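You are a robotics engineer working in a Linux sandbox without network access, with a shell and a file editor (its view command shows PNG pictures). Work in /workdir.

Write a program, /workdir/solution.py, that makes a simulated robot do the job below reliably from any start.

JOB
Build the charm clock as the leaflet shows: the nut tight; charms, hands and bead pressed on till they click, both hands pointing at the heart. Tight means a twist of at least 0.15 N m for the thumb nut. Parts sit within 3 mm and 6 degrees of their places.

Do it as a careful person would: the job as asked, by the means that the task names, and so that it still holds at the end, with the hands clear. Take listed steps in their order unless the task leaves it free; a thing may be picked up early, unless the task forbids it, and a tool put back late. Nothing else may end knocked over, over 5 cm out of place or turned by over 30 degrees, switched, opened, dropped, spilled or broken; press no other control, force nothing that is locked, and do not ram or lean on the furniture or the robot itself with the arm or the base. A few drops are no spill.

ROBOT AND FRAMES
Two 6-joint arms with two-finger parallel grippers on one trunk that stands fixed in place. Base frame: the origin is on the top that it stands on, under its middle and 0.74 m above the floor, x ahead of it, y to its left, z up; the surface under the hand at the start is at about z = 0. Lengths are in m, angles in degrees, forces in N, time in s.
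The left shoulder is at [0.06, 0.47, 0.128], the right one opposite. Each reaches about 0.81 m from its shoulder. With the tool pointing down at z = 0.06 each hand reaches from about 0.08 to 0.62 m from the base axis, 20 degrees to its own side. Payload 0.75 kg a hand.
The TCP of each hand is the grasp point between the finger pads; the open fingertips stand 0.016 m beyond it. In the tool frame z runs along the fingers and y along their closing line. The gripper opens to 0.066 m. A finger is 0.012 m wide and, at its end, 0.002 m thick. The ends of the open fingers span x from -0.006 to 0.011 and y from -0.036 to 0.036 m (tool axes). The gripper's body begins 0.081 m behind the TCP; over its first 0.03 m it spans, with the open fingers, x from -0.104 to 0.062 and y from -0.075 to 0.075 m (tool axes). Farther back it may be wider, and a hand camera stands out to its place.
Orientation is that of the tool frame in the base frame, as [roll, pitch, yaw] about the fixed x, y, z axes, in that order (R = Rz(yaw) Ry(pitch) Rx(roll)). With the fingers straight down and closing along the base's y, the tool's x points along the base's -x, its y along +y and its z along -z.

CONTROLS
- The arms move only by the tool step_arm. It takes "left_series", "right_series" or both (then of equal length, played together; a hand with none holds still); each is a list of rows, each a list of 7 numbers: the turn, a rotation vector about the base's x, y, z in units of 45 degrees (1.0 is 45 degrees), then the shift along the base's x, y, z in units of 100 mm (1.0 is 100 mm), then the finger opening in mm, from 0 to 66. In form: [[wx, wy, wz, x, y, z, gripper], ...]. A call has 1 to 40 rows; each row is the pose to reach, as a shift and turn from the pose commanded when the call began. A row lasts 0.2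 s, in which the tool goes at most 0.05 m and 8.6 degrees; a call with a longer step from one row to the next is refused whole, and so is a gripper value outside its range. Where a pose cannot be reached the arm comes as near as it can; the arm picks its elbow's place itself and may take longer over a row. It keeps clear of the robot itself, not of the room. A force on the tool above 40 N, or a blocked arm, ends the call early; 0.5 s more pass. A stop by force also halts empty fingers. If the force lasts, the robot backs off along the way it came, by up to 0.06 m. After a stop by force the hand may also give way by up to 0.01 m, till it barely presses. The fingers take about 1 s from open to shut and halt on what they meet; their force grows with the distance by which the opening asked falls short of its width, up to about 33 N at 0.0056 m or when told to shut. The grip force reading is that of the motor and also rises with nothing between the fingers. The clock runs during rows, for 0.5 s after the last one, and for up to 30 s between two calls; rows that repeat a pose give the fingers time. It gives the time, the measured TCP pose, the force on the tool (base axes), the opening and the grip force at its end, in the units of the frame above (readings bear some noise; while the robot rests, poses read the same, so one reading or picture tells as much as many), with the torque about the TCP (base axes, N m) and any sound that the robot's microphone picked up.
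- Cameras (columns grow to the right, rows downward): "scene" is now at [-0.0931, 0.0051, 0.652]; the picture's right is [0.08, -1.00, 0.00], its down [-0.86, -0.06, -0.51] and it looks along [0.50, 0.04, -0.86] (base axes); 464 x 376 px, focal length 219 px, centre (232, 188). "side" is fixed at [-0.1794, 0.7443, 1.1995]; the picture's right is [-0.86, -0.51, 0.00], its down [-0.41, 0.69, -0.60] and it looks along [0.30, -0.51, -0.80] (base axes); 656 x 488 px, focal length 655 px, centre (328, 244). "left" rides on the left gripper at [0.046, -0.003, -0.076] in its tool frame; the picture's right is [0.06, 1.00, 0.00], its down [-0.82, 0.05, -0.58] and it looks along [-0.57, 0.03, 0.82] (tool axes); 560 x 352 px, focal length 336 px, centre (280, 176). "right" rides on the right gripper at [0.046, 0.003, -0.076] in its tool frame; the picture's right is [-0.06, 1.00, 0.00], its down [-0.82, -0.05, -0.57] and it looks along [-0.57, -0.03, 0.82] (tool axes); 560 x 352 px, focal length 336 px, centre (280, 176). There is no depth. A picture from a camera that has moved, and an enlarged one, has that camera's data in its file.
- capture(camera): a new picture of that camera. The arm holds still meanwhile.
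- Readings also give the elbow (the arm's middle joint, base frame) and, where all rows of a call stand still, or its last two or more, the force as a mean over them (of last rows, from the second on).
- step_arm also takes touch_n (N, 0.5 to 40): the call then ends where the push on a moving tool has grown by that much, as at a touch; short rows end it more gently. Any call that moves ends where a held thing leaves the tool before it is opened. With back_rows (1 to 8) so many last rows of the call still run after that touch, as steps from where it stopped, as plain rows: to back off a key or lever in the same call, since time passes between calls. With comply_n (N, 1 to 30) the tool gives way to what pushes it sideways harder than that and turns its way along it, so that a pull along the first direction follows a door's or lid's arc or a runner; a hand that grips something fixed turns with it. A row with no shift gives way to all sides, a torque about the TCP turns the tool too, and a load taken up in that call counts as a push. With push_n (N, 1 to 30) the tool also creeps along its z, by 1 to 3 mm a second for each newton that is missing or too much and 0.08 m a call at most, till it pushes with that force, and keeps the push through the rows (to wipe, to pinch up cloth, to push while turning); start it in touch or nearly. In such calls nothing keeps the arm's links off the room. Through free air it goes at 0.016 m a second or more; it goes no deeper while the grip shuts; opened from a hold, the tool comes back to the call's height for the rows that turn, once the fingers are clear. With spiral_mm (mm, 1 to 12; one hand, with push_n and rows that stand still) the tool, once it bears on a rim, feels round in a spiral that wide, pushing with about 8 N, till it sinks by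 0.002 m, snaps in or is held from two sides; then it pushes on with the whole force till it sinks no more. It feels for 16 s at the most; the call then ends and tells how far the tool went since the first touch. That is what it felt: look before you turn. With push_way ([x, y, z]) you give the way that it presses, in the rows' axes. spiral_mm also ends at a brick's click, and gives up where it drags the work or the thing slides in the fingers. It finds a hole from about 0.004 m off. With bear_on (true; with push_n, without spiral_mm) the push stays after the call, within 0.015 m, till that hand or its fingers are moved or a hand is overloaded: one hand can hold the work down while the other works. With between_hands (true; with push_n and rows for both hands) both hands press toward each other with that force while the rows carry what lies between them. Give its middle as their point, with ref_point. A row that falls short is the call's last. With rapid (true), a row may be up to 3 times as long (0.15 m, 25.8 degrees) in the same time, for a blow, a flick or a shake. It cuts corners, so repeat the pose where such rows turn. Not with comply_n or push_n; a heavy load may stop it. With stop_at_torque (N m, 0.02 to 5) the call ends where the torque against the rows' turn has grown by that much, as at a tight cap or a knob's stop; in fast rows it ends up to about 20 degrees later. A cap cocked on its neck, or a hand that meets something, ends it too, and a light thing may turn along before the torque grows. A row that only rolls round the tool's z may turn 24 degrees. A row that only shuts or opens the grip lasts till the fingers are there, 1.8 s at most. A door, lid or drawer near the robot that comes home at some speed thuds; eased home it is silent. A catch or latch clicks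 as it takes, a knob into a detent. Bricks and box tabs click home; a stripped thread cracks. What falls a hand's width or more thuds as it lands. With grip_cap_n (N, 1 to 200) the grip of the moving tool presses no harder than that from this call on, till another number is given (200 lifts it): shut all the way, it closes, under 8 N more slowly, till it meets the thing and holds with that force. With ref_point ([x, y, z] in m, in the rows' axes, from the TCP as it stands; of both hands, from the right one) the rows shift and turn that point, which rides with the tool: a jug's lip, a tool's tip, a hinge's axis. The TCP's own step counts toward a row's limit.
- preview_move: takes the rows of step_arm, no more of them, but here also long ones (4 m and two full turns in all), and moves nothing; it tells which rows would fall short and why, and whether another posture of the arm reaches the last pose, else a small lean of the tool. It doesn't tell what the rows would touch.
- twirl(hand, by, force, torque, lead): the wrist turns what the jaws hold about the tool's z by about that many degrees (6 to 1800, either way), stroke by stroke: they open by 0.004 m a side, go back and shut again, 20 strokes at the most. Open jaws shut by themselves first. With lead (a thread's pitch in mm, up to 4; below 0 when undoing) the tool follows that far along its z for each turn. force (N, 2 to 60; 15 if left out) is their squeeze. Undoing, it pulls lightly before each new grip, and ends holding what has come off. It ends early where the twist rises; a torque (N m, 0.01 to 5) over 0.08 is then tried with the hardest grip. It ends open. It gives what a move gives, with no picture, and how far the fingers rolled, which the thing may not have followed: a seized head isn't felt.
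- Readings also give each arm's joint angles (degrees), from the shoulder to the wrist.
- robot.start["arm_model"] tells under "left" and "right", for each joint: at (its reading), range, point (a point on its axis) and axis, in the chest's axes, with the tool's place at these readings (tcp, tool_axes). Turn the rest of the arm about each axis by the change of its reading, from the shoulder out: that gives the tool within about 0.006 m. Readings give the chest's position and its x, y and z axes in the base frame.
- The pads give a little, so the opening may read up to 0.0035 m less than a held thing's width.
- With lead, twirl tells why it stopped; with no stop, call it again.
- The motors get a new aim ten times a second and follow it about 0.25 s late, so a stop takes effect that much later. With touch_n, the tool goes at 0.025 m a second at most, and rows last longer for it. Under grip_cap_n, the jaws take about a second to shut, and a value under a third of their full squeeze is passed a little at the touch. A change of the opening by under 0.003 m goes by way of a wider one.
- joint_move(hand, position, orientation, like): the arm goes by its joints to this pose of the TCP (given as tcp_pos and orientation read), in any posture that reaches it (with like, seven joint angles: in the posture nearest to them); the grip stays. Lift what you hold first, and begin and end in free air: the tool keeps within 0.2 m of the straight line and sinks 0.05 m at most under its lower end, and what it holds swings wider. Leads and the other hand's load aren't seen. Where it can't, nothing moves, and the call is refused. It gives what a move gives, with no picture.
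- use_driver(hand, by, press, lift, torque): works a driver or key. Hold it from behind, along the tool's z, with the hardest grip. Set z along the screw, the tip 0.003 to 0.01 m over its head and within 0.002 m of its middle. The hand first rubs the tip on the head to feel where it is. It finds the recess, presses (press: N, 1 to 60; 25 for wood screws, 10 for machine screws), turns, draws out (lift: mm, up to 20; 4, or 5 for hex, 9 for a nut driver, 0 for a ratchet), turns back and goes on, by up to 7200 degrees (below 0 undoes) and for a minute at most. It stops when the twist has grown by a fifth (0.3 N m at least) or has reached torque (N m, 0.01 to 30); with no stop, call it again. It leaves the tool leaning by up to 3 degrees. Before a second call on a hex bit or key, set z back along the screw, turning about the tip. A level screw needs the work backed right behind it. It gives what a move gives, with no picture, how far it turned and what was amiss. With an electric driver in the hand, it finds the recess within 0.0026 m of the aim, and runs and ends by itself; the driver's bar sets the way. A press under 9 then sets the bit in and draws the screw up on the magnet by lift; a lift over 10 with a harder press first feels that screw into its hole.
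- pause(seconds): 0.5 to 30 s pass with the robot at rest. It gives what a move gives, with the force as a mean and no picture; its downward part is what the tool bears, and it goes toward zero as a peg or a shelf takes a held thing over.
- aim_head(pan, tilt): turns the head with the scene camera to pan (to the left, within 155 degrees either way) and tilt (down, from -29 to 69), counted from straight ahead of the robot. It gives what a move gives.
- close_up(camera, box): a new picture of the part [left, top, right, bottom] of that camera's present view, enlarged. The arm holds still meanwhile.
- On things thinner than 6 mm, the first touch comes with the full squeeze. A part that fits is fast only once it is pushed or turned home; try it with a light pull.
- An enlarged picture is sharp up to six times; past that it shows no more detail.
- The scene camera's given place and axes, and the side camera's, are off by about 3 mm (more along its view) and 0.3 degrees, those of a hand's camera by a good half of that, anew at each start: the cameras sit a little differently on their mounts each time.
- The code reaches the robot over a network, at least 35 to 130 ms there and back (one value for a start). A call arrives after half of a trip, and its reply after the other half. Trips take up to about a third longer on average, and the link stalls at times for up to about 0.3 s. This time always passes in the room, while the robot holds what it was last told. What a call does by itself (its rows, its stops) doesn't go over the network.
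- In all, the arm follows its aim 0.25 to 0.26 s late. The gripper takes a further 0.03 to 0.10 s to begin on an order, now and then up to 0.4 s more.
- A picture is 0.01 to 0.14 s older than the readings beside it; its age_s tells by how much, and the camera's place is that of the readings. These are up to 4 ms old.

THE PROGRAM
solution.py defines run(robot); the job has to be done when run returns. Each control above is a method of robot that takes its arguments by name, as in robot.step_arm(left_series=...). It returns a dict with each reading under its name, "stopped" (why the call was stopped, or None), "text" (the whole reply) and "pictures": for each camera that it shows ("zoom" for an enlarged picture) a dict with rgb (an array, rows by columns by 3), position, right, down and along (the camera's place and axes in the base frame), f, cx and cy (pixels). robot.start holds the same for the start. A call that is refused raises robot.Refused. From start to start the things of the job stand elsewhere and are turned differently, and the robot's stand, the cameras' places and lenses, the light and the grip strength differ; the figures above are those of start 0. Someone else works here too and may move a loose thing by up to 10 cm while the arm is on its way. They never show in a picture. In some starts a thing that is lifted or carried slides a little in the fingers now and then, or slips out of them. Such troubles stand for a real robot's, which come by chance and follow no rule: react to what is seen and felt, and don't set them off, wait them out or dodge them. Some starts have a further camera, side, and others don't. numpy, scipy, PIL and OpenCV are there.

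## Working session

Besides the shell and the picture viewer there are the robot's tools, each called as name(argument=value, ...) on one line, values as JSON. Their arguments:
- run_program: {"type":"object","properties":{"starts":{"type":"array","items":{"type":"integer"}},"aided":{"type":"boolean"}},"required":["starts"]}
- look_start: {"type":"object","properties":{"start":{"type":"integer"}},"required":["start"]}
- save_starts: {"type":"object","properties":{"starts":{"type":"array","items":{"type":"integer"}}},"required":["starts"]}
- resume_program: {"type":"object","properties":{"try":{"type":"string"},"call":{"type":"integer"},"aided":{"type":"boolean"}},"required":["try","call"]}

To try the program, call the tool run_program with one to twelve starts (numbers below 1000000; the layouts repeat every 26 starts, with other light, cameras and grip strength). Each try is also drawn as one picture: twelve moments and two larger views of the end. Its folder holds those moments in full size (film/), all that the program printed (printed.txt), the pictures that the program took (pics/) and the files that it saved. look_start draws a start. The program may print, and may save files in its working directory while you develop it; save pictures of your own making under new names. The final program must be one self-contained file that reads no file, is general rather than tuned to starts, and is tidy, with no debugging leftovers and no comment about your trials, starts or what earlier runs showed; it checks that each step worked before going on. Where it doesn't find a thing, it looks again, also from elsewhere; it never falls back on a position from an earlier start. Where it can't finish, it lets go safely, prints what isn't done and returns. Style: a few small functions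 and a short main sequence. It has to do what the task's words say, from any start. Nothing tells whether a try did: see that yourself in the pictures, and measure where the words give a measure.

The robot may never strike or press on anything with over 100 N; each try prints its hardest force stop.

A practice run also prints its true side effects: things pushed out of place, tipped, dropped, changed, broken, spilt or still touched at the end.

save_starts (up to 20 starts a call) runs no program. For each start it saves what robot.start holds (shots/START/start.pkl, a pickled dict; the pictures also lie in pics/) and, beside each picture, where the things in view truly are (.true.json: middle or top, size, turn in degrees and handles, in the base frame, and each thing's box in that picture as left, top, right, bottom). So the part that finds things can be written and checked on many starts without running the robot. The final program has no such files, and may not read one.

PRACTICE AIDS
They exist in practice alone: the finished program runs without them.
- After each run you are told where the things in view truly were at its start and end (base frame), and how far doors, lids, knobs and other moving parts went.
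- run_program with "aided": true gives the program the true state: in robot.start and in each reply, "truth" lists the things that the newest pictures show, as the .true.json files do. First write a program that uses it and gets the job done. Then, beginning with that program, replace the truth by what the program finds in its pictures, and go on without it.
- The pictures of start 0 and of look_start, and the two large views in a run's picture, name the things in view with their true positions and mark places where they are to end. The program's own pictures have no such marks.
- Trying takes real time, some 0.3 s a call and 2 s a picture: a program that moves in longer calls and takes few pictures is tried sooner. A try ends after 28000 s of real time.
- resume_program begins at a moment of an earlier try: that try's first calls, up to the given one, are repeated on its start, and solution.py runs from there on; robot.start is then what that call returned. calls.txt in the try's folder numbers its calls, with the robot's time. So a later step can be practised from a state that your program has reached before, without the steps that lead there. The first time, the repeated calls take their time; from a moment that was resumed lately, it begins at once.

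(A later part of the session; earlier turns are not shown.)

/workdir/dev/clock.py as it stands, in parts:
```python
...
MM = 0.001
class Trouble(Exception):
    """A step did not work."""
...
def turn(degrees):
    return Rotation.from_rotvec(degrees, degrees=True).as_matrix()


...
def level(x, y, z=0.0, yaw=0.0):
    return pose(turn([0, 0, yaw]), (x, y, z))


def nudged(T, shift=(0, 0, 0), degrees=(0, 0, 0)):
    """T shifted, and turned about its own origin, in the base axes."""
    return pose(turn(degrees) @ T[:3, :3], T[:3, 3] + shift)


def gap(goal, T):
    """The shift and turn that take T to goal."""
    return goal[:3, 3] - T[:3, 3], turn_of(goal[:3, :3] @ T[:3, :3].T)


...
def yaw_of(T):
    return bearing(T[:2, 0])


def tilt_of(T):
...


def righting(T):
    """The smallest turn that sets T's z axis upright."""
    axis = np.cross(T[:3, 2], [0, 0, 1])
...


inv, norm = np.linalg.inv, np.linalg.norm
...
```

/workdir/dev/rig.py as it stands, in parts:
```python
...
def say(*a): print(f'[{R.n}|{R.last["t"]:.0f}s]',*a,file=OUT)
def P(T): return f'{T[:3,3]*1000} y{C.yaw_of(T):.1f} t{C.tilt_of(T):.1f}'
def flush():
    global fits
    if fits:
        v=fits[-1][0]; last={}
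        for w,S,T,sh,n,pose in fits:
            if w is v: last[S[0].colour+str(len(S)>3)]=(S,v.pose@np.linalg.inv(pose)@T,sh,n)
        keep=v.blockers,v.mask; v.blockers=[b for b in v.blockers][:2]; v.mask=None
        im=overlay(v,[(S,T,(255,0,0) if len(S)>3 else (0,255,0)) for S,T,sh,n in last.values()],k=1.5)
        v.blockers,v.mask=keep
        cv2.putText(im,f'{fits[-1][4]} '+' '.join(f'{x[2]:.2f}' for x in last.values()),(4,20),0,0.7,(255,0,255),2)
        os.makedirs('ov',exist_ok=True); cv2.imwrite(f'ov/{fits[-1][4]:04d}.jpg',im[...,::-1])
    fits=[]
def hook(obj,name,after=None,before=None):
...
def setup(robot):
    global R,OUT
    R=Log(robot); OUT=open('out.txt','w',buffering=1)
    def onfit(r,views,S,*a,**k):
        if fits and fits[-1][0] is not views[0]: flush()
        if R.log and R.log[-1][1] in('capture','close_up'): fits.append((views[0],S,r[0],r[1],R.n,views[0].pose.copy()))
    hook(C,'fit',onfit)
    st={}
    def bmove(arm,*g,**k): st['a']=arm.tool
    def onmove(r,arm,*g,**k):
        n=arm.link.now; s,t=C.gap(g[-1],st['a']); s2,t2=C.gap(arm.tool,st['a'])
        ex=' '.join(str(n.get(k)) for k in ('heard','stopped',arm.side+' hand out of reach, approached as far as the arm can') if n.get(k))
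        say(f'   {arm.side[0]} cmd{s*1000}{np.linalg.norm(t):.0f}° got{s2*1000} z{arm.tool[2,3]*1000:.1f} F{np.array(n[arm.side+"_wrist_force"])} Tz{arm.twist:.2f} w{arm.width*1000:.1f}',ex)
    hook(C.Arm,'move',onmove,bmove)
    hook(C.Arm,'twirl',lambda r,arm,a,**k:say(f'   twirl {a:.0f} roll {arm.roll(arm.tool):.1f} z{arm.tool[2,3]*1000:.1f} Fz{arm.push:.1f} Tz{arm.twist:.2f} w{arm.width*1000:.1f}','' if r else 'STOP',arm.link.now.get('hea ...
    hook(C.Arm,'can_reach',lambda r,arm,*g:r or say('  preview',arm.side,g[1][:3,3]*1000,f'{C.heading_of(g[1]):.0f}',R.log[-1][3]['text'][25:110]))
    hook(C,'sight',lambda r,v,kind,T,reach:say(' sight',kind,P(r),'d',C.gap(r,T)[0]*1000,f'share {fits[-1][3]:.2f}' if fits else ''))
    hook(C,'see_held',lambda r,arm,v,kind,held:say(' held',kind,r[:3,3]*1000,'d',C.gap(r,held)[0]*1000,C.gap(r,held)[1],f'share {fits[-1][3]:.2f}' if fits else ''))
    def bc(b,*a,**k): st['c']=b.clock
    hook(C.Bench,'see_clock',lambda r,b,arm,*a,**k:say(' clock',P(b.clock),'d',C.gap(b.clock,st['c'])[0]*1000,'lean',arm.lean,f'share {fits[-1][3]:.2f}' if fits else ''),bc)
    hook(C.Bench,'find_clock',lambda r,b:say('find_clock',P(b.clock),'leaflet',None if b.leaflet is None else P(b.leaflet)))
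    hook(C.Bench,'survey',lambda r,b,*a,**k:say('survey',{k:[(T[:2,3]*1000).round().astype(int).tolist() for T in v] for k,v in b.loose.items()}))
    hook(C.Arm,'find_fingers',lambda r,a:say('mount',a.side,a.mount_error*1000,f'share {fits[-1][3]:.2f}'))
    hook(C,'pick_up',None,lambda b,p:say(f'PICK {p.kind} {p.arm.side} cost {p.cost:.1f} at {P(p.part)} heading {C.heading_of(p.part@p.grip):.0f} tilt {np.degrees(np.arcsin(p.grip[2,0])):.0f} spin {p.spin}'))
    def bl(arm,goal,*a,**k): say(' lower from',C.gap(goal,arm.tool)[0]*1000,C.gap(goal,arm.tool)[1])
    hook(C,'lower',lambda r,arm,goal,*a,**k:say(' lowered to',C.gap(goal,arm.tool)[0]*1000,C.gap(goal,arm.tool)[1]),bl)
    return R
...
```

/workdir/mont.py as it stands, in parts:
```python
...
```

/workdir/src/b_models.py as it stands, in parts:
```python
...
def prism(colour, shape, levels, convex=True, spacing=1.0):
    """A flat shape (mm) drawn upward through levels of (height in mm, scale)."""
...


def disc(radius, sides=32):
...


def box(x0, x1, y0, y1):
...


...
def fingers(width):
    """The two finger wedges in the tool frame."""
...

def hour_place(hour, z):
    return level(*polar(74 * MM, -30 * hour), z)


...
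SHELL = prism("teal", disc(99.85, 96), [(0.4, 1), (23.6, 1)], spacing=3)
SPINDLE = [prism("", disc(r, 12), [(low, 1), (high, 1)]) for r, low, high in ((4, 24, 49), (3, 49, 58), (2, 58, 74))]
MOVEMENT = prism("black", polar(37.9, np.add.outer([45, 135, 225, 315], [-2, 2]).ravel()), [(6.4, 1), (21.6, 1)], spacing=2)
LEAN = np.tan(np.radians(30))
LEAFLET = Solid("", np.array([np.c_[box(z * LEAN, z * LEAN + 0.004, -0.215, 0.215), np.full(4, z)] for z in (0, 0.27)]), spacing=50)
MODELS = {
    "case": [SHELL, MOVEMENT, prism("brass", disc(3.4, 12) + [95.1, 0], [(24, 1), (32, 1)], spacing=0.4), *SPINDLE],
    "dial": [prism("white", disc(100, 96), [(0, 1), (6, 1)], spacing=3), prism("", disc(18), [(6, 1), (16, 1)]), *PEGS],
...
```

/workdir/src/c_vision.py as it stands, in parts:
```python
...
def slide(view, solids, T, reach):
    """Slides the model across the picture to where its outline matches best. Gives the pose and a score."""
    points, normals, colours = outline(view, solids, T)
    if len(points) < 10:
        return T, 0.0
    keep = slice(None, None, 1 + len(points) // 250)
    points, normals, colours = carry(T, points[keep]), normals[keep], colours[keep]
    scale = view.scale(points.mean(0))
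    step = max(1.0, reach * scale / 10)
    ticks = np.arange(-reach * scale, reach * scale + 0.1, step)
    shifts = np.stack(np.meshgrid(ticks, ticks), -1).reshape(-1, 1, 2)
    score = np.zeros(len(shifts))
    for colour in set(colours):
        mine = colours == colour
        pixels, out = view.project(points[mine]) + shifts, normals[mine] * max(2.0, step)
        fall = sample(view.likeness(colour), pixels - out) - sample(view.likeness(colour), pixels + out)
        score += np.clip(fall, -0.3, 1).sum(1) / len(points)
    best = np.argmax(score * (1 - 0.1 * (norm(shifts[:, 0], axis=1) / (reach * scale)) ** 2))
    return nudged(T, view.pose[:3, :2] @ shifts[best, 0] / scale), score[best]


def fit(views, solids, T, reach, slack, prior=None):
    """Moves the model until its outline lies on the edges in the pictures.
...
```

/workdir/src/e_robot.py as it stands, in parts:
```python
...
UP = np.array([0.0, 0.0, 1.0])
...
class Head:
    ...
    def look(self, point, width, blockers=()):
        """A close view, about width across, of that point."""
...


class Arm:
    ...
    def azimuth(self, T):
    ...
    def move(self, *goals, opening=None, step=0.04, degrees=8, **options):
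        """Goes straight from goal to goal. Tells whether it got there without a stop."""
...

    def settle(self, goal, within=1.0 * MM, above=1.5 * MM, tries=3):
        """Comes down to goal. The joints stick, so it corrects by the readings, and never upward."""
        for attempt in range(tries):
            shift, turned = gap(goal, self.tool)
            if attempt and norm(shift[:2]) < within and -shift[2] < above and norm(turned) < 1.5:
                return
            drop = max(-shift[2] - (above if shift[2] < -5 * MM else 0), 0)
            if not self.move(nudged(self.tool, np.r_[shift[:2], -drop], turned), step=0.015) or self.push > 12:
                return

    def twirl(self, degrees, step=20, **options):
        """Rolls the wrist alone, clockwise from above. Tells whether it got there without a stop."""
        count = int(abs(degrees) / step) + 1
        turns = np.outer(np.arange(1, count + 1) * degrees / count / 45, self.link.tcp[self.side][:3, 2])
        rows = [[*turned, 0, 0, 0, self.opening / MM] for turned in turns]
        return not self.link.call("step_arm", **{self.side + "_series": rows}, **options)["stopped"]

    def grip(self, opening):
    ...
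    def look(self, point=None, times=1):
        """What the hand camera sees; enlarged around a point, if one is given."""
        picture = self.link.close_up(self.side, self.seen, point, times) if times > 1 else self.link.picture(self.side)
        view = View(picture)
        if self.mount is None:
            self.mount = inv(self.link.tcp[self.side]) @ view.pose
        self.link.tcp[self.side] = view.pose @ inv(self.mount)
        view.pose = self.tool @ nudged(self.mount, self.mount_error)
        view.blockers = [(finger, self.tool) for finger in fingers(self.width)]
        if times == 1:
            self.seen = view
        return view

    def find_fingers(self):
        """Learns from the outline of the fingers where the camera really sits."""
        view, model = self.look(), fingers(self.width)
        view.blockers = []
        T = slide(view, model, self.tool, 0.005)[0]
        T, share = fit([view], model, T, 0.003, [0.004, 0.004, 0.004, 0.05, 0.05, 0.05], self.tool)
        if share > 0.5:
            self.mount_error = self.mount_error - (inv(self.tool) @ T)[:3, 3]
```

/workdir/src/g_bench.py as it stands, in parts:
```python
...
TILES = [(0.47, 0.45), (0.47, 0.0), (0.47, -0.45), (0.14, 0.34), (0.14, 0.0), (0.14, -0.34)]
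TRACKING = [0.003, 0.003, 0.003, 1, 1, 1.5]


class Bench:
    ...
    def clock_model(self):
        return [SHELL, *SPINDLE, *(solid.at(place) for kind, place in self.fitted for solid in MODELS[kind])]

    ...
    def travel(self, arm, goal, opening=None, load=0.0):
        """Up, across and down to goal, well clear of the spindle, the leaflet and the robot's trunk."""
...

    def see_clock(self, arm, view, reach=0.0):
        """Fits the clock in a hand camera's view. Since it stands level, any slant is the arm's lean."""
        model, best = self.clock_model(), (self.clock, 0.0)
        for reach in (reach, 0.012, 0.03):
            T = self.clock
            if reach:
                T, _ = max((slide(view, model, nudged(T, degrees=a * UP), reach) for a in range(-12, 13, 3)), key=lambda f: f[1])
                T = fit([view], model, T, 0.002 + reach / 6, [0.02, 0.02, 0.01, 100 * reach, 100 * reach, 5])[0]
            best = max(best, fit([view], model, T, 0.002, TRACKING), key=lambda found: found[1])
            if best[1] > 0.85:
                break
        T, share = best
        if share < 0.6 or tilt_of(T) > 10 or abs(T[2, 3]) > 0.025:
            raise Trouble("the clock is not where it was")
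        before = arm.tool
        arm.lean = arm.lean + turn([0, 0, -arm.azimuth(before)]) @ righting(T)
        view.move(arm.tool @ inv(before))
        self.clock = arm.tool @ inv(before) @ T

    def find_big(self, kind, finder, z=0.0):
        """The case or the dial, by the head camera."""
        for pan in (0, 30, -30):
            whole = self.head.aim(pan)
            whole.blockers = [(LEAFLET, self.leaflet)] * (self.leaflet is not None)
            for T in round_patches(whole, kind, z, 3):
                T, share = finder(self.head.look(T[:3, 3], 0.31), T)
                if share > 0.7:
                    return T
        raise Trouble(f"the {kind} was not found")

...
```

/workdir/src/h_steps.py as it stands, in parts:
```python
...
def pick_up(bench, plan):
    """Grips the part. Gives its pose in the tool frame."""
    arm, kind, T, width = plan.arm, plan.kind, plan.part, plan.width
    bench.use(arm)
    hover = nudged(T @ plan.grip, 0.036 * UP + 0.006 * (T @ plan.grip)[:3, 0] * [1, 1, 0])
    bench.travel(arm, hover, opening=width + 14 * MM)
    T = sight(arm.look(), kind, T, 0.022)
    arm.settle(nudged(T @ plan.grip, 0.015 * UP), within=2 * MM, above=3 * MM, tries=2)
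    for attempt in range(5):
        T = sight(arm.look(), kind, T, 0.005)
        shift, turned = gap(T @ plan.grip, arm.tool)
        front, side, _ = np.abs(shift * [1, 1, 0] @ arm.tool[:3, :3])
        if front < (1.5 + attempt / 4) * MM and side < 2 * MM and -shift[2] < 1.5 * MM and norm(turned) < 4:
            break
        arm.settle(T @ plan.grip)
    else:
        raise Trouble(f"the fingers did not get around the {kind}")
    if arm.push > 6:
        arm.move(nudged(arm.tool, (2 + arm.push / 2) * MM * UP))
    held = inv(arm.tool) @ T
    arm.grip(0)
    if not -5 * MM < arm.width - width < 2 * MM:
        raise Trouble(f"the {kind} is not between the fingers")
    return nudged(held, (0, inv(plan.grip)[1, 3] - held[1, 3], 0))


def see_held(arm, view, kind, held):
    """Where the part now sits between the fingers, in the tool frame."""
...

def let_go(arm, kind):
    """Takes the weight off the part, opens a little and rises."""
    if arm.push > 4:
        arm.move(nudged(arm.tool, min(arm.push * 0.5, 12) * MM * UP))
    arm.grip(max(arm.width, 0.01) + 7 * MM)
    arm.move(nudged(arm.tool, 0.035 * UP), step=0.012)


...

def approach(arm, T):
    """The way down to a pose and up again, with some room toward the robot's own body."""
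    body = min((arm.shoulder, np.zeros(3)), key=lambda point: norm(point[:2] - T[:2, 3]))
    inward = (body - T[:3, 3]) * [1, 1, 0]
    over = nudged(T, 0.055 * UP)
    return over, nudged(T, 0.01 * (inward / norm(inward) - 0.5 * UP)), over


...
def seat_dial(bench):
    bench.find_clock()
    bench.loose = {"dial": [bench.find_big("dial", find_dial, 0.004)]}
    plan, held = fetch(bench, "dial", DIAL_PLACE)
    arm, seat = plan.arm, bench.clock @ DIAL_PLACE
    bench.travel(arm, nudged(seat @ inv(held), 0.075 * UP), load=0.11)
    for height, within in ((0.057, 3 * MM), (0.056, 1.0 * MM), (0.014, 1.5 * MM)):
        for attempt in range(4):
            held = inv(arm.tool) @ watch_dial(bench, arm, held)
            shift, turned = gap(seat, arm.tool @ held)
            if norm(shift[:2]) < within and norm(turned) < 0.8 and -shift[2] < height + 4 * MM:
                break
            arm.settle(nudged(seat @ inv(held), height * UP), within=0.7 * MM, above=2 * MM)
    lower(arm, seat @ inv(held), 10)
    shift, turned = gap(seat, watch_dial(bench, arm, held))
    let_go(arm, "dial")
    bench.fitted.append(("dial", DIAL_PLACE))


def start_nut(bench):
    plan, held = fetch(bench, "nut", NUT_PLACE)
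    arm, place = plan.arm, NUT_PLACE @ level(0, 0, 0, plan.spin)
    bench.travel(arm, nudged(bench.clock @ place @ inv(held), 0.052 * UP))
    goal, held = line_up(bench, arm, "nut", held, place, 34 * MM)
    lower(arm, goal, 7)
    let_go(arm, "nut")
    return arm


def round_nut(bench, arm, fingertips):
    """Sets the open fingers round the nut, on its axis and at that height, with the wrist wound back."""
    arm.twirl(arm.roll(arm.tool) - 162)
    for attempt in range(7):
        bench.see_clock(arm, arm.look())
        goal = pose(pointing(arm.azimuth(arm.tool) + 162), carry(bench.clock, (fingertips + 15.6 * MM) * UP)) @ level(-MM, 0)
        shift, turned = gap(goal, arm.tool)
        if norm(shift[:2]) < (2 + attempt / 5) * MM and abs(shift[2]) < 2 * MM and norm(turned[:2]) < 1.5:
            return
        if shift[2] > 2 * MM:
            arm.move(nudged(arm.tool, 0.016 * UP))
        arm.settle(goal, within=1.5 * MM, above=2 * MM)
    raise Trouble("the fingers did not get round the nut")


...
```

```bash
cd /workdir; cut -c1-130 runs/025_start55/out.txt | head -120
```

```text
[2|198s]   preview right [ 165.6 -402.4   13.6] 29 rt: row 2 (row 2: the arm would meet the robot's body; short by 0.027 m and 0.0
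[4|198s]   preview right [ 166.2 -405.3   13.6] -61 rt: row 1, 2, 3 (row 1: the arm would meet the robot's body; short by 0.033 m 
[6|198s]   preview right [ 165.4 -405.9   13.6] -14 rt: row 1, 2, 3 (row 1: the arm would meet the robot's body; short by 0.022 m 
[8|198s]   preview right [ 160.5 -406.2   13.6] -108 rt: row 2, 3, 4 (row 2: the arm would meet the robot's body; short by 0.031 m
[10|198s]   preview right [ 159.7 -404.7   13.6] -194 rt: row 3, 4, 5 (row 3: the arm would meet the robot's body; short by 0.031 
[12|198s]   preview right [ 165.2 -403.4   14.8] -61 rt: row 1, 2, 3 (row 1: the arm would meet the robot's body; short by 0.032 m
[14|198s]   preview right [ 163.3 -405.5   14.8] -14 rt: row 1, 2, 3 (row 1: the arm would meet the robot's body; short by 0.022 m
[16|198s]   preview right [ 163.6 -400.4   13.6] -241 rt: row 2, 3, 4 (row 2: the arm would meet the robot's body; short by 0.031 
[19|198s] PICK heart right cost 2.3 at [ 171.4 -398.4    0.0] y-151.3 t0.0 heading 29 tilt 12 spin 0
[20|202s]    r cmd[-144.5  423.9 -120.3]74° got[-146.1  418.2 -122.8] z157.5 F[-0.2 -2.5 -0.4] Tz0.01 w66.1 
[21|202s]  clock [202.6  -4.9  -1.4] y12.3 t0.0 d [ 3.3 -6.4 -1.4] lean [ 1.6 -2.4  0.0] share 0.99
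[22|206s]    r cmd[ -13.1 -346.7 -102.8]50° got[ -12.4 -342.5  -95.4] z62.1 F[0.1 0.6 1.2] Tz0.04 w40.0 
[23|206s]  sight heart [ 172.0 -401.8    1.9] y-148.8 t0.6 d [ 0.6 -3.4  1.9] share 1.00
[24|207s]    r cmd[  5.1  -4.7 -23.0]3° got[  4.7  -3.7 -23.3] z38.3 F[ 0.4 -0.2  1.8] Tz-0.04 w40.0 
[25|207s]  sight heart [ 171.6 -402.4    3.1] y-148.6 t0.5 d [-0.4 -0.6  1.2] share 0.99
[26|208s]    r cmd[ -0.1  -1.3 -15.0]1° got[  1.1  -1.0 -13.9] z24.3 F[0.0 0.8 2.2] Tz0.01 w40.0 
[27|209s]    r cmd[-1.2 -0.3 -2.6]0° got[-1.0 -0.1 -2.9] z21.4 F[ 0.6 -0.4  2.3] Tz0.00 w40.0 
[28|209s]  sight heart [ 172.0 -402.9    3.4] y-148.4 t0.6 d [ 0.4 -0.4  0.3] share 0.98
[29|210s]    r cmd[0.0 0.0 0.0]0° got[-0.4  0.4 -0.3] z21.0 F[0.0 1.6 4.4] Tz0.01 w24.7 
[30|215s]    r cmd[ 92.7 409.0  49.5]161° got[ 91.6 404.8  43.3] z64.3 F[-0.7 -1.5  1.3] Tz-0.02 w24.7 
[31|215s]  held heart [ 1.0  0.1 18.6] d [-0.8  0.1 -0.1] [-0.4 -4.3  0.9] share 0.98
[31|215s]  clock [205.5  -8.3  -0.8] y24.7 t0.0 d [ 2.9 -3.4  0.5] lean [ 1.4 -3.3  0.0] share 0.91
[32|217s]    r cmd[-1.9 13.7 -6.7]14° got[-1.7 13.9 -7.8] z56.2 F[0.3 2.5 0.7] Tz-0.10 w24.7 
[33|217s]  held heart [ 1.3  0.3 18.2] d [ 0.2  0.2 -0.4] [-1.5 -1.7  0.3] share 0.96
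[33|217s]  clock [207.3  -7.9  -0.6] y24.6 t0.0 d [1.8 0.3 0.2] lean [ 1.4 -3.9  0.0] share 0.86
[33|217s]  lower from [ 0.2 -1.2 -9.8] [ 1.5 -1.1  1.0]
[34|218s]    r cmd[ 0.1 -0.7 -3.5]1° got[-0.7 -0.8 -5.9] z50.2 F[0.6 2.8 1.5] Tz-0.06 w24.7 
[35|219s]    r cmd[ 0.5 -0.2 -3.5]1° got[-0.4  0.8 -3.2] z47.0 F[1.1 3.2 4.8] Tz0.00 w24.7 
[36|219s]    r cmd[ 0.8 -0.7 -3.5]0° got[ 0.3  0.6 -0.5] z46.5 F[-0.5  2.5  7.1] Tz0.00 w24.7 
[37|220s]    r cmd[ 0.0  0.0 -3.5]0° got[ 0.2  0.2 -0.2] z46.3 F[-0.6  1.4 10.3] Tz-0.05 w24.7 
[38|221s]    r cmd[ 0.0  0.0 -3.5]0° got[0.6 0.9 0.1] z46.4 F[-1.4 -0.6 10.9] Tz-0.03 w24.7 
[39|222s]    r cmd[ 0.0  0.0 -3.5]0° got[ 0.6  0.6 -0.2] z46.2 F[-0.5 -0.6 12.8] Tz-0.08 w24.7 
[40|222s]    r cmd[ 0.0  0.0 -3.5]0° got[ 0.5  0.3 -0.1] z46.1 F[-1.9 -5.1 17.0] Tz-0.08 w24.7 
[41|223s]    r cmd[ 0.0  0.0 -3.5]0° got[ 0.7  0.4 -0.3] z45.8 F[-1.1 -4.2 18.0] Tz-0.09 w24.7 
[42|224s]    r cmd[ 0.0  0.0 -3.5]0° got[ 0.9  0.6 -0.1] z45.7 F[-2.1 -5.1 18.3] Tz-0.06 w24.7 
[43|225s]    r cmd[ 0.0  0.0 -3.5]0° got[ 1.0  0.5 -0.6] z45.1 F[-1.9 -6.3 24.2] Tz0.00 w24.7 
[44|226s]    r cmd[ 0.0  0.0 -3.5]0° got[0.5 0.5 0.1] z45.2 F[-2.7 -9.1 24.9] Tz-0.01 w24.7 
[45|226s]    r cmd[ 0.0  0.0 -3.5]0° got[ 0.7  0.8 -0.8] z44.4 F[-3.2 -8.5 26.9] Tz-0.11 w24.9 
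[45|226s]  lowered to [-4.7 -6.5  1.9] [-2.8  1.6 -0.3]
[46|227s]    r cmd[-4.7 -6.5 39.3]3° got[-11.6 -14.1   4.5] z48.9 F[-1.6 -3.3  0.1] Tz0.01 w25.0 
[47|227s]  held heart [ 1.1  0.3 17.5] d [-0.2 -0.1 -0.7] [ 0.5 -2.9 -2.4] share 0.98
[47|227s]  clock [205.8 -10.7  -0.2] y10.2 t0.0 d [-1.5 -2.7  0.4] lean [ 1.3 -3.7  0.0] share 0.80
[48|229s]    r cmd[  9.1 -12.0   0.0]18° got[-1.4 -5.9 -2.4] z46.6 F[0.4 7.0 0.3] Tz-0.02 w25.0 
[49|230s]    r cmd[10.5 -6.1  0.0]1° got[ 1.4 -2.5 -0.4] z46.2 F[-1.9  7.4 -0.4] Tz-0.05 w25.0 
[50|231s]    r cmd[ 9.1 -3.6  0.0]1° got[18.5 -8.4  0.0] z46.2 F[-1.2  5.0  1.9] Tz-0.06 w25.0 
[51|231s]  held heart [ 1.3  0.2 16.8] d [ 0.3 -0.1 -0.7] [ 0.8 -0.1  0.2] share 0.94
[51|231s]  clock [227.6 -15.7   0.4] y19.7 t0.0 d [21.8 -5.0  0.6] lean [ 2.1 -3.5  0.0] share 0.73
[52|232s]    r cmd[ 7.7 10.6  0.0]11° got[7.0 6.0 2.7] z49.1 F[-2.1 -0.1  0.9] Tz-0.04 w25.0 
[53|233s]    r cmd[0.7 4.6 0.0]1° got[8.5 1.8 4.3] z53.4 F[-1.0 -4.5  0.4] Tz0.04 w25.0 
[54|234s]    r cmd[-7.8  2.8  0.0]1° got[-6.4  3.5 -0.7] z52.7 F[ 0.2 -3.3 -0.1] Tz0.04 w25.0 
[55|234s]  held heart [ 1.2  0.1 17.0] d [-0.1 -0.1  0.2] [ 0.4 -0.3  0.2] share 0.99
[55|234s]  clock [229.3 -15.2  -0.4] y19.7 t0.0 d [ 1.7  0.5 -0.8] lean [ 1.4 -4.0  0.0] share 0.92
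[56|235s]    r cmd[-0.5 -0.6  0.0]1° got[-1.1 -2.3 -0.0] z52.7 F[-1.5 -4.3  0.4] Tz0.05 w25.0 
[57|236s]    r cmd[0.6 1.6 0.0]0° got[0.7 2.2 0.5] z53.2 F[-1.3 -4.2  0.4] Tz0.05 w25.0 
[58|236s]  held heart [ 1.1  0.1 17.1] d [-0.1 -0.0  0.1] [ 0.4 -0.4  0.4] share 0.99
[58|236s]  clock [230.1 -15.0  -0.6] y19.8 t0.0 d [ 0.7  0.1 -0.1] lean [ 1.0 -4.3  0.0] share 0.92
[59|237s]    r cmd[-0.5 -1.0  0.0]0° got[-1.0 -0.6  0.2] z53.2 F[-1.1 -0.5  0.2] Tz-0.04 w25.0 
[60|237s]    r cmd[ 0.5 -0.3  0.0]0° got[ 0.1  0.3 -0.1] z53.1 F[-0.1  0.7  0.9] Tz-0.04 w25.0 
[61|238s]    r cmd[ 0.4 -0.6  0.0]0° got[ 0.0 -0.2 -0.5] z52.6 F[ 1.2  2.8 -0.4] Tz-0.01 w25.0 
[62|238s]  held heart [ 1.1  0.0 17.1] d [-0.0 -0.0  0.0] [ 0.1 -0.0  0.1] share 0.99
[62|238s]  clock [230.1 -15.3  -1.0] y19.9 t0.0 d [ 0.0 -0.3 -0.4] lean [ 0.8 -4.5  0.0] share 0.91
[63|239s]    r cmd[-0.5 -1.4  0.0]1° got[-2.1 -1.0 -0.4] z52.0 F[0.9 1.3 0.6] Tz0.02 w25.0 
[64|240s]    r cmd[ 1.6 -0.4  0.0]1° got[ 0.0 -1.9 -0.3] z51.7 F[-1.3 -2.1 -0.1] Tz0.09 w25.0 
[65|241s]    r cmd[1.6 1.5 0.0]1° got[2.2 0.3 0.4] z52.1 F[-0.2 -2.2  0.7] Tz-0.03 w25.0 
[66|241s]  held heart [ 1.1 -0.0 17.0] d [-0.0 -0.1 -0.0] [ 0.6 -0.4  0.4] share 1.00
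[66|241s]  clock [230.4 -14.8  -0.4] y19.8 t0.0 d [0.4 0.5 0.6] lean [ 0.7 -4.4  0.0] share 0.88
[67|242s]    r cmd[-1.3  0.8  0.0]1° got[-0.6 -0.7  0.2] z52.2 F[-0.5 -3.6  1.0] Tz-0.03 w25.0 
[68|242s]    r cmd[-0.7  1.5  0.0]1° got[-0.5  1.3  0.0] z52.2 F[-1.1 -3.9  0.6] Tz0.00 w25.0 
[69|242s]  held heart [ 1.1 -0.1 17.0] d [-0.0 -0.1 -0.0] [ 0.4 -0.2  0.2] share 1.00
[69|242s]  clock [230.1 -14.7  -0.6] y19.7 t0.0 d [-0.4  0.1 -0.2] lean [ 0.7 -4.5  0.0] share 0.90
[70|244s]    r cmd[-1.6 -0.8  0.0]1° got[-2.4 -0.5  0.5] z52.6 F[-0.8 -3.2 -1.1] Tz0.02 w25.0 
[71|244s]    r cmd[ 0.9 -0.3  0.0]0° got[-0.3 -0.5 -0.1] z52.5 F[-0.4 -4.1 -0.5] Tz0.05 w25.0 
[72|245s]    r cmd[1.2 0.2 0.0]0° got[ 2.0 -0.2  0.8] z53.3 F[-0.3 -3.1  0.7] Tz0.02 w25.0 
[72|245s]  lower from [-0.8  0.4 -8.5] [0.1 0.4 0.3]
[73|246s]    r cmd[-0.5  0.3 -3.5]0° got[-0.5 -0.2 -2.0] z51.3 F[-1.9 -3.4  1.9] Tz-0.02 w25.0 
[74|246s]    r cmd[-0.2  0.4 -3.5]0° got[ 1.9  2.3 -0.5] z50.8 F[1.1 0.1 1.3] Tz-0.01 w25.0 
[75|247s]    r cmd[-1.3 -1.0 -3.5]0° got[ 0.4  0.4 -0.4] z50.4 F[1.2 0.8 3.9] Tz-0.06 w25.0 
[76|248s]    r cmd[-1.6 -1.2 -3.5]0° got[ 0.9 -1.2 -2.7] z47.7 F[1.1 1.2 6.3] Tz-0.06 w25.0 
[77|249s]    r cmd[ 0.0  0.0 -3.5]0° got[ 0.3  0.1 -0.3] z47.4 F[-0.2 -0.3 12.9] Tz-0.06 w25.0 
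[78|250s]    r cmd[ 0.0  0.0 -3.5]0° got[ 0.5  0.0 -0.5] z46.9 F[-0.6 -2.4 14.7] Tz0.02 w25.0 
[79|250s]    r cmd[ 0.0  0.0 -3.5]0° got[ 0.9  0.6 -0.7] z46.2 F[-0.2 -4.0 14.6] Tz-0.07 w25.0 
[80|251s]    r cmd[ 0.0  0.0 -3.5]0° got[ 0.4  1.2 -0.9] z45.3 F[-0.7 -3.3 16.8] Tz-0.05 w24.9 
[81|252s]    r cmd[ 0.0  0.0 -3.5]0° got[ 0.3  0.5 -0.1] z45.2 F[-2.0 -5.9 19.3] Tz-0.08 w24.9 
[82|253s]    r cmd[ 0.0  0.0 -3.5]0° got[ 0.9  1.6 -0.4] z44.8 F[-1.1 -6.4 21.2] Tz-0.08 w24.9 
[83|253s]    r cmd[ 0.0  0.0 -3.5]0° got[ 0.6  0.6 -0.3] z44.5 F[-1.1 -6.8 24.6] Tz-0.06 w24.9 
[84|254s]    r cmd[ 0.0  0.0 -3.5]0° got[0.5 0.1 0.0] z44.5 F[-1.4 -8.6 27.2] Tz-0.05 w24.9 
[84|254s]  lowered to [-7.9 -5.6  0.3] [-2.3  1.9  0.3]
[85|256s]    r cmd[-7.9 -5.6 37.9]3° got[-10.6 -13.6   3.2] z47.7 F[3.6 0.5 0.7] Tz-0.05 w24.5 
[86|256s]  held heart [ 1.3  0.0 16.4] d [ 0.2  0.1 -0.6] [-0.0 -0.5 -0.9] share 1.00
[86|256s]  clock [220.3 -23.4   0.1] y30.4 t0.0 d [-9.8 -8.8  0.7] lean [ 0.9 -4.2  0.0] share 0.78
[87|257s]    r cmd[-13.3   9.5   0.0]11° got[-3.0  4.0 -1.9] z45.7 F[5.8 2.4 3.8] Tz-0.07 w24.5 
[88|258s]    r cmd[-10.4   5.5   0.0]2° got[-11.8   6.2  -0.5] z45.2 F[5.0 3.1 2.4] Tz-0.08 w24.5 
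[89|259s]    r cmd[ 1.4 -0.7  0.0]1° got[-6.5  2.7 -0.3] z44.9 F[3.8 4.9 2.8] Tz-0.05 w24.5 
[90|259s]  held heart [ 1.4 -0.1 16.1] d [ 0.1 -0.1 -0.3] [ 0.3 -0.2  0.1] share 0.95
[90|259s]  clock [205.6 -21.5  -1.2] y17.2 t0.0 d [-14.7   2.0  -1.3] lean [ 1.1 -4.1  0.0] share 0.82
[91|260s]    r cmd[ -1.2 -16.3   0.0]14° got[ -7.1 -14.7   1.5] z46.3 F[3.5 4.3 0.9] Tz0.01 w24.5 
[92|261s]    r cmd[ 5.9 -1.6  0.0]1° got[ 0.0 -0.5  0.3] z46.6 F[0.3 2.1 0.3] Tz0.00 w24.5 
[93|262s]    r cmd[ 5.9 -1.1  0.0]0° got[ 5.5 -2.2  0.2] z46.8 F[ 0.2 -1.1 -0.2] Tz0.06 w24.5 
[94|262s]  held heart [ 1.6 -0.2 16.0] d [ 0.1 -0.1 -0.2] [ 0.1  0.4 -0.0] share 1.00
[94|262s]  clock [201.2 -31.4   0.2] y33.5 t0.0 d [-4.4 -9.9  1.4] lean [ 0.8 -3.9  0.0] share 0.83
[95|264s]    r cmd[-13.7   8.0   0.0]16° got[-4.6  4.8 -1.6] z45.3 F[3.1 2.6 2.7] Tz-0.05 w24.5 
[96|265s]    r cmd[-9.1  3.2  0.0]2° got[-0.2 -0.2 -0.2] z45.1 F[6.3 3.1 2.0] Tz-0.09 w24.5 
[97|265s]    r cmd[-8.9  3.4  0.0]1° got[-2.9  0.9  0.3] z45.4 F[6.0 1.5 0.6] Tz0.04 w24.5 
[98|265s]  held heart [ 1.5 -0.1 16.1] d [-0.0  0.0  0.1] [0.1 0.0 0.0] share 0.96
[98|265s]  clock [195.5 -30.7  -1.1] y45.3 t0.0 d [-5.7  0.7 -1.3] lean [ 1.3 -3.8  0.0] share 0.90
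[99|267s]    r cmd[-20.4  12.7   0.0]12° got[-32.0  18.5  -0.5] z44.5 F[3.8 3.8 2.6] Tz-0.02 w24.5 
[100|267s]    r cmd[11.7 -5.8  0.0]1° got[ 0.0 -0.8  0.0] z44.5 F[ 1.9  6.2 -0.8] Tz-0.02 w24.5 
[101|268s]    r cmd[11.7 -5.0  0.0]1° got[ 1.3 -1.7  0.0] z44.5 F[-0.1  8.2  1.2] Tz-0.01 w24.5 
[102|268s]  held heart [ 1.5 -0.2 16.1] d [-0.0 -0.0  0.1] [ 0.0 -0.0  0.0] share 0.97
[102|268s]  clock [174.1 -26.4  -1.6] y54.9 t0.0 d [-21.4   4.4  -0.5] lean [ 1.7 -3.6  0.0] share 0.74
[103|270s]    r cmd[-20.4   7.5   0.0]9° got[-0.1 -1.8  0.1] z44.5 F[2.8 4.8 1.9] Tz-0.03 w24.5 
[104|271s]    r cmd[-20.4   9.3   0.0]2° got[-22.4   8.2  -0.3] z44.2 F[ 1.9  2.0 -0.9] Tz0.02 w24.5 
[105|272s]    r cmd[2.0 1.1 0.0]0° got[-1.3  0.5  0.0] z44.2 F[ 2.7  0.3 -0.6] Tz-0.01 w24.5 
[106|272s]  held heart [ 1.4 -0.1 16.2] d [-0.0  0.1  0.0] [-0.0 -0.1 -0.0] share 0.97
[106|272s]  clock [158.9 -27.0  -1.9] y66.5 t0.0 d [-15.2  -0.7  -0.3] lean [ 1.7 -3.9  0.0] share 0.75
[107|274s]    r cmd[-24.2   5.5   0.0]11° got[-9.1  4.2 -0.5] z43.9 F[ 6.4  4.6 -0.2] Tz-0.06 w24.5 
[108|274s]    r cmd[-15.1   1.2   0.0]2° got[-0.2 -0.1 -0.3] z43.6 F[ 9.7  7.3 -0.6] Tz-0.08 w24.5 
[109|275s]    r cmd[-14.9   1.3   0.0]2° got[-25.4   4.8  -0.1] z43.5 F[ 7.9  7.1 -1.5] Tz-0.04 w24.5 
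[110|275s]  held heart [ 1.4 -0.0 16.1] d [ 0.0  0.0 -0.1] [ 0.0 -0.0  0.0] share 0.98
[110|275s]  clock [138.2 -27.5  -2.6] y50.3 t0.0 d [-20.7  -0.5  -0.8] lean [ 1.7 -3.9  0.0] share 0.85
```

```bash
cd /workdir/runs/025_start55/ov; python3 /workdir/mont.py /workdir/pics/m.png 2 0.85 0021.jpg 0031.jpg 0033.jpg 0047.jpg
```

```text
(no output)
```

View /workdir/pics/m.png

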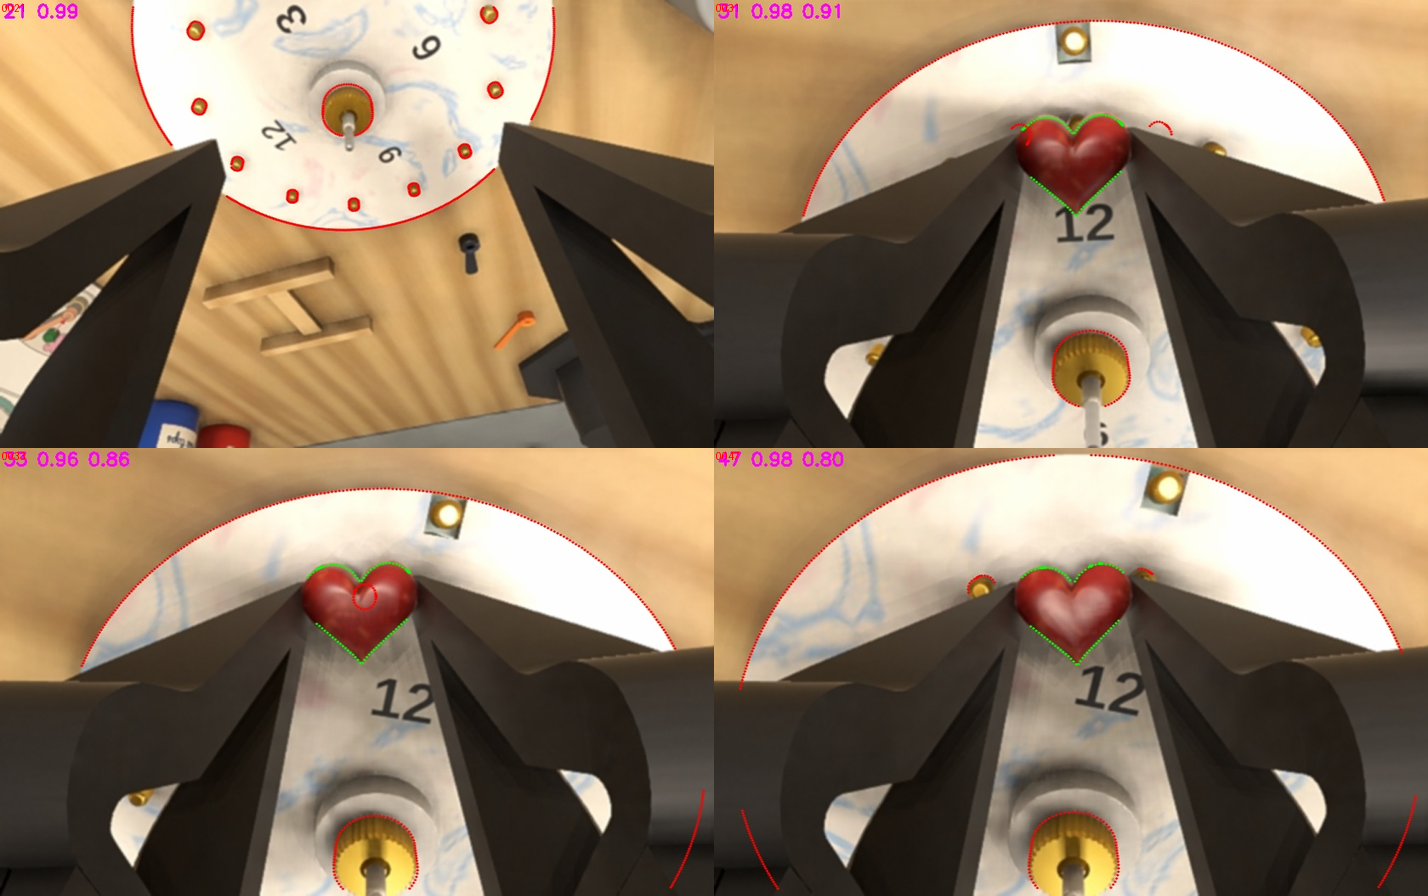

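```bash
cd /workdir; python3 - <<'E'
p='src/b_models.py'; s=open(p).read()
s=s.replace('''def hour_place(''','''def knuckles(width):
    """The roots of the fingers, which fill the lower corners of a hand camera's view."""
    return [prism("", box(-25, 25, *sorted([side * (width / 2 / MM + 14), side * 90])), [(-50, 1), (-42, 1)], spacing=50)
            for side in (1, -1)]


def hour_place(''')
s=s.replace('''LEAN = np''','''NOTCH_PIN = prism("brass", disc(3.4, 12) + [95.1, 0], [(24, 1), (32, 1)], spacing=0.4)
LEAN = np''').replace('''[SHELL, MOVEMENT, prism("brass", disc(3.4, 12) + [95.1, 0], [(24, 1), (32, 1)], spacing=0.4), *SPINDLE]''','[SHELL, MOVEMENT, NOTCH_PIN, *SPINDLE]')
open(p,'w').write(s)

p='src/e_robot.py'; s=open(p).read()
s=s.replace('view.blockers = [(finger, self.tool) for finger in fingers(self.width)]','view.blockers = [(solid, self.tool) for solid in knuckles(self.width) + fingers(self.width)]')
s=s.replace('''        view.blockers = []
        T = slide''','''        view.blockers = view.blockers[:2]
        T = slide''')
a=s.index('    def settle('); b=s.index('    def twirl(')
s=s[:a]+'''    def rise(self, height):
        self.move(nudged(self.tool, height * UP), step=0.015)

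    def unload(self):
        """Takes the push off whatever the hand bears on."""
        for _ in range(5):
            if self.push > 4:
                self.rise((1 + 0.7 * self.push) * MM)

    def settle(self, goal, within=1.0 * MM, above=1.5 * MM, tries=3):
        """Goes to goal from above. The joints stick, so it corrects by the readings."""
        for _ in range(3):
            if gap(goal, self.tool)[0][2] > 2.5 * MM:
                self.rise(gap(goal, self.tool)[0][2] + 12 * MM)
        for attempt in range(tries):
            shift, turned = gap(goal, self.tool)
            if attempt and norm(shift[:2]) < within and -shift[2] < above and norm(turned) < 1.5:
                return
            drop = max(-shift[2] - (above if shift[2] < -5 * MM else 0), 0)
            if not self.move(nudged(self.tool, np.r_[shift[:2], -drop], turned), step=0.015) or self.push > 10:
                return

'''+s[b:]
open(p,'w').write(s)

p='src/c_vision.py'; s=open(p).read()
s=s.replace('''    step = max(1.0, reach * scale / 10)
    ticks = np.arange(-reach * scale, reach * scale + 0.1, step)
''','''    step = max(1.0, reach * scale / 10)
    ticks = np.arange(-int(reach * scale / step), int(reach * scale / step) + 1) * step
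''')
open(p,'w').write(s)

p='src/g_bench.py'; s=open(p).read()
s=s.replace('TRACKING = [0.003, 0.003, 0.003, 1, 1, 1.5]\n','')
a=s.index('    def see_clock('); b=s.index('    def find_big(')
s=s[:a]+'''    def see_clock(self, arm, view, reach):
        """Fits the clock in a hand camera's view. Since it stands level, any slant is the arm's lean."""
        model = self.clock_model()
        marks = [solid for solid in model if norm(solid.middle[:2]) > 0.06]
        T = slide(view, model, self.clock, reach)[0]
        T = fit([view], model, T, 0.002 + reach / 6, [0.02, 0.02, 0.01, 100 * reach, 100 * reach, 0.1])[0]
        yaw = max(np.arange(-15, 15, 1.5), key=lambda a: slide(view, marks, T @ level(0, 0, 0, a), MM)[1] - abs(a) / 150)
        T, share = fit([view], model, T @ level(0, 0, 0, yaw), 0.002, [0.003, 0.003, 0.003, 1, 1, 1.5])
        if share < 0.75 or tilt_of(T) > 10 or abs(T[2, 3]) > 0.025 or slide(view, marks, T, MM)[1] < 0.25:
            if reach < 0.03:
                return self.see_clock(arm, view, 0.03)
            raise Trouble("the clock is not where it was")
        before = arm.tool
        arm.lean = arm.lean + turn([0, 0, -arm.azimuth(before)]) @ righting(T)
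        self.clock = arm.tool @ inv(before) @ T

    def follow_clock(self, view):
        """Small corrections from close by, where the fingers hide most of the pegs."""
        T, share = fit([view], self.clock_model(), self.clock, 0.002, [0.002, 0.002, 0.001, 0.1, 0.1, 0.2])
        if share > 0.7:
            self.clock = level(*T[:3, 3], yaw_of(T))
        return share > 0.7

'''+s[b:]
s=s.replace('[SHELL, *SPINDLE, *(solid','[SHELL, NOTCH_PIN, *SPINDLE, *(solid')
open(p,'w').write(s)

p='src/h_steps.py'; s=open(p).read()
a=s.index('def let_go'); b=s.index('def approach')
s=s[:a]+'''def let_go(arm):
    """Takes the weight off the part, opens a little and rises."""
    arm.unload()
    arm.grip(max(arm.width, 0.01) + 7 * MM)
    arm.rise(0.04)


def lower(arm, goal, force, clicks=None):
    """Lowers the held part toward goal until it clicks or bears with that force."""
    for _ in range(25):
        shift, turned = gap(goal, arm.tool)
        free = arm.push < 6
        arm.move(nudged(arm.tool, np.r_[shift[:2] * 0.6 * free, -3.5 * MM], turned * 0.5 * free))
        if arm.link.clicks != clicks and clicks is not None or arm.push > force or shift[2] > 4 * MM:
            return


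def line_up(bench, plan, held, place, entry):
    """Brings the held part to just above where it meets its peg, entry above its place. Gives the hold."""
    arm, kind = plan.arm, plan.kind
    view = arm.look()
    held = see_held(arm, view, kind, held)
    bench.see_clock(arm, view, 0.012)
    for attempt in range(7):
        arm.settle(nudged(bench.clock @ place @ inv(held), (entry + 3.5 * MM) * UP), within=0.7 * MM, above=2 * MM)
        view = arm.look()
        held = see_held(arm, view, kind, held)
        if not bench.follow_clock(view):
            raise Trouble("the clock is not where it was")
        shift, turned = gap(bench.clock @ place, arm.tool @ held)
        if -shift[2] < entry + 7 * MM and norm(shift[:2]) < (0.9 + attempt / 6) * MM and norm(turned) < 2:
            break
    return held


def press_on(bench, plan, held, place):
    """Presses the held part onto its peg or the spindle until it clicks."""
    arm, kind, clicks = plan.arm, plan.kind, bench.link.clicks
    place = place @ level(0, 0, 0, plan.spin)
    entry, height = (6 * MM, 0.05) if norm(place[:2, 3]) > 0.01 else (74 * MM - place[2, 3], 0.105 - place[2, 3])
    for attempt in range(3):
        bench.travel(arm, nudged(bench.clock @ place @ inv(held), height * UP), load=0.07 * ("hand" in kind))
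        held = line_up(bench, plan, held, place, entry)
        lower(arm, bench.clock @ place @ inv(held), 20, clicks)
        if bench.link.clicks > clicks:
            return let_go(arm)
        arm.unload()
    raise Trouble(f"the {kind} did not click")


'''+s[b:]
s=s.replace('let_go(arm, "dial")','let_go(arm)').replace('let_go(arm, "nut")','let_go(arm)')
s=s.replace('''    goal, held = line_up(bench, arm, "nut", held, place, 34 * MM)
    lower(arm, goal, 7)''','''    held = line_up(bench, plan, held, place, 34 * MM)
    lower(arm, bench.clock @ place @ inv(held), 7)''').replace('0.052 * UP','0.065 * UP')
s=s.replace('''        bench.see_clock(arm, arm.look())
''','''        bench.see_clock(arm, arm.look(), 0.01)
''').replace('''        if shift[2] > 2 * MM:
            arm.move(nudged(arm.tool, 0.016 * UP))
''','').replace('abs(shift[2]) < 2 * MM and norm(turned[:2])','-2 * MM < shift[2] < 2.5 * MM and norm(turned[:2])')
s=s.replace('''    if arm.push > 6:
        arm.move(nudged(arm.tool, (2 + arm.push / 2) * MM * UP))
''','''    arm.unload()
''')
open(p,'w').write(s)
p='dev/rig.py'; s=open(p).read()
s=s.replace("    hook(C.Bench,'find_clock'","""    hook(C.Bench,'follow_clock',lambda r,b,*a,**k:say(' follow',P(b.clock),'d',C.gap(b.clock,st['c'])[0]*1000,f'share {fits[-1][3]:.2f}' if fits else ''),bc)
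    hook(C.Bench,'find_clock'""",1).replace("v.blockers][:2]","v.blockers][:4]")
open(p,'w').write(s)
E
python3 dev/build.py; ./use.sh t3
```

```text
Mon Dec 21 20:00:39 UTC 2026
```

resume_program(try="022_start55", call=181, aided=true)

```text
start 55: the program ran to its end; ended at 319 s after 151 calls; force stops 0; side effects: ck charm7 is still touched; picture: runs/026_start55/film.png
truly, at the start (base frame, m): clock case middle [0.205, -0.023, 0.037], turned -88.0 degrees; clock dial middle [0.343, 0.289, 0.02], turned 6.0 degrees; thumb nut middle [0.111, 0.172, 0.005], turned -151.0 degrees; flower charm middle [0.178, -0.199, 0.006], turned -17.0 degrees; star charm middle [0.18, -0.258, 0.006], turned -157.0 degrees; flower charm middle [0.099, -0.242, 0.006], turned 112.0 degrees; heart charm middle [0.172, -0.396, 0.006], turned 118.0 degrees; flower charm middle [0.255, -0.183, 0.006], turned 55.0 degrees; flower charm middle [0.261, -0.25, 0.006], turned -23.0 degrees; star charm middle [0.235, -0.31, 0.006], turned 84.0 degrees; flower charm middle [0.254, -0.367, 0.006], turned -180.0 degrees; flower charm middle [0.398, -0.172, 0.006], turned 125.0 degrees; star charm middle [0.316, -0.249, 0.006], turned 166.0 degrees; flower charm middle [0.396, -0.307, 0.006], turned -155.0 degrees; flower charm middle [0.299, -0.331, 0.006], turned -85.0 degrees; hour hand middle [0.17, 0.193, 0.005], turned -8.0 degrees
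truly, at the end (base frame, m): clock case middle [0.195, -0.003, 0.037], turned -83.0 degrees; clock dial middle [0.195, -0.004, 0.032], turned -83.0 degrees; thumb nut middle [0.195, -0.003, 0.044], turned -162.0 degrees; flower charm middle [0.178, -0.199, 0.006], turned -17.0 degrees; star charm middle [0.204, -0.078, 0.036], turned -137.0 degrees; flower charm middle [0.099, -0.242, 0.006], turned 112.0 degrees; heart charm middle [0.274, 0.006, 0.04], turned -99.0 degrees; flower charm middle [0.255, -0.183, 0.006], turned 55.0 degrees; flower charm middle [0.265, -0.033, 0.045], turned 8.0 degrees; star charm middle [0.184, 0.07, 0.036], turned 151.0 degrees; flower charm middle [0.254, -0.367, 0.006], turned -180.0 degrees; flower charm middle [0.398, -0.172, 0.006], turned 125.0 degrees; star charm middle [0.121, -0.014, 0.036], turned -137.0 degrees; flower charm middle [0.396, -0.307, 0.006], turned -155.0 degrees; flower charm middle [0.299, -0.331, 0.006], turned -85.0 degrees; hour hand middle [0.17, 0.193, 0.005], turned -8.0 degrees
Traceback (most recent call last):
  File "/workdir/dev/clock.py", line 1040, in press_on
    held = line_up(bench, plan, held, place, entry)
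  File "/workdir/dev/clock.py", line 1026, in line_up
    raise Trouble("the clock is not where it was")
clock.Trouble: the clock is not where it was
```

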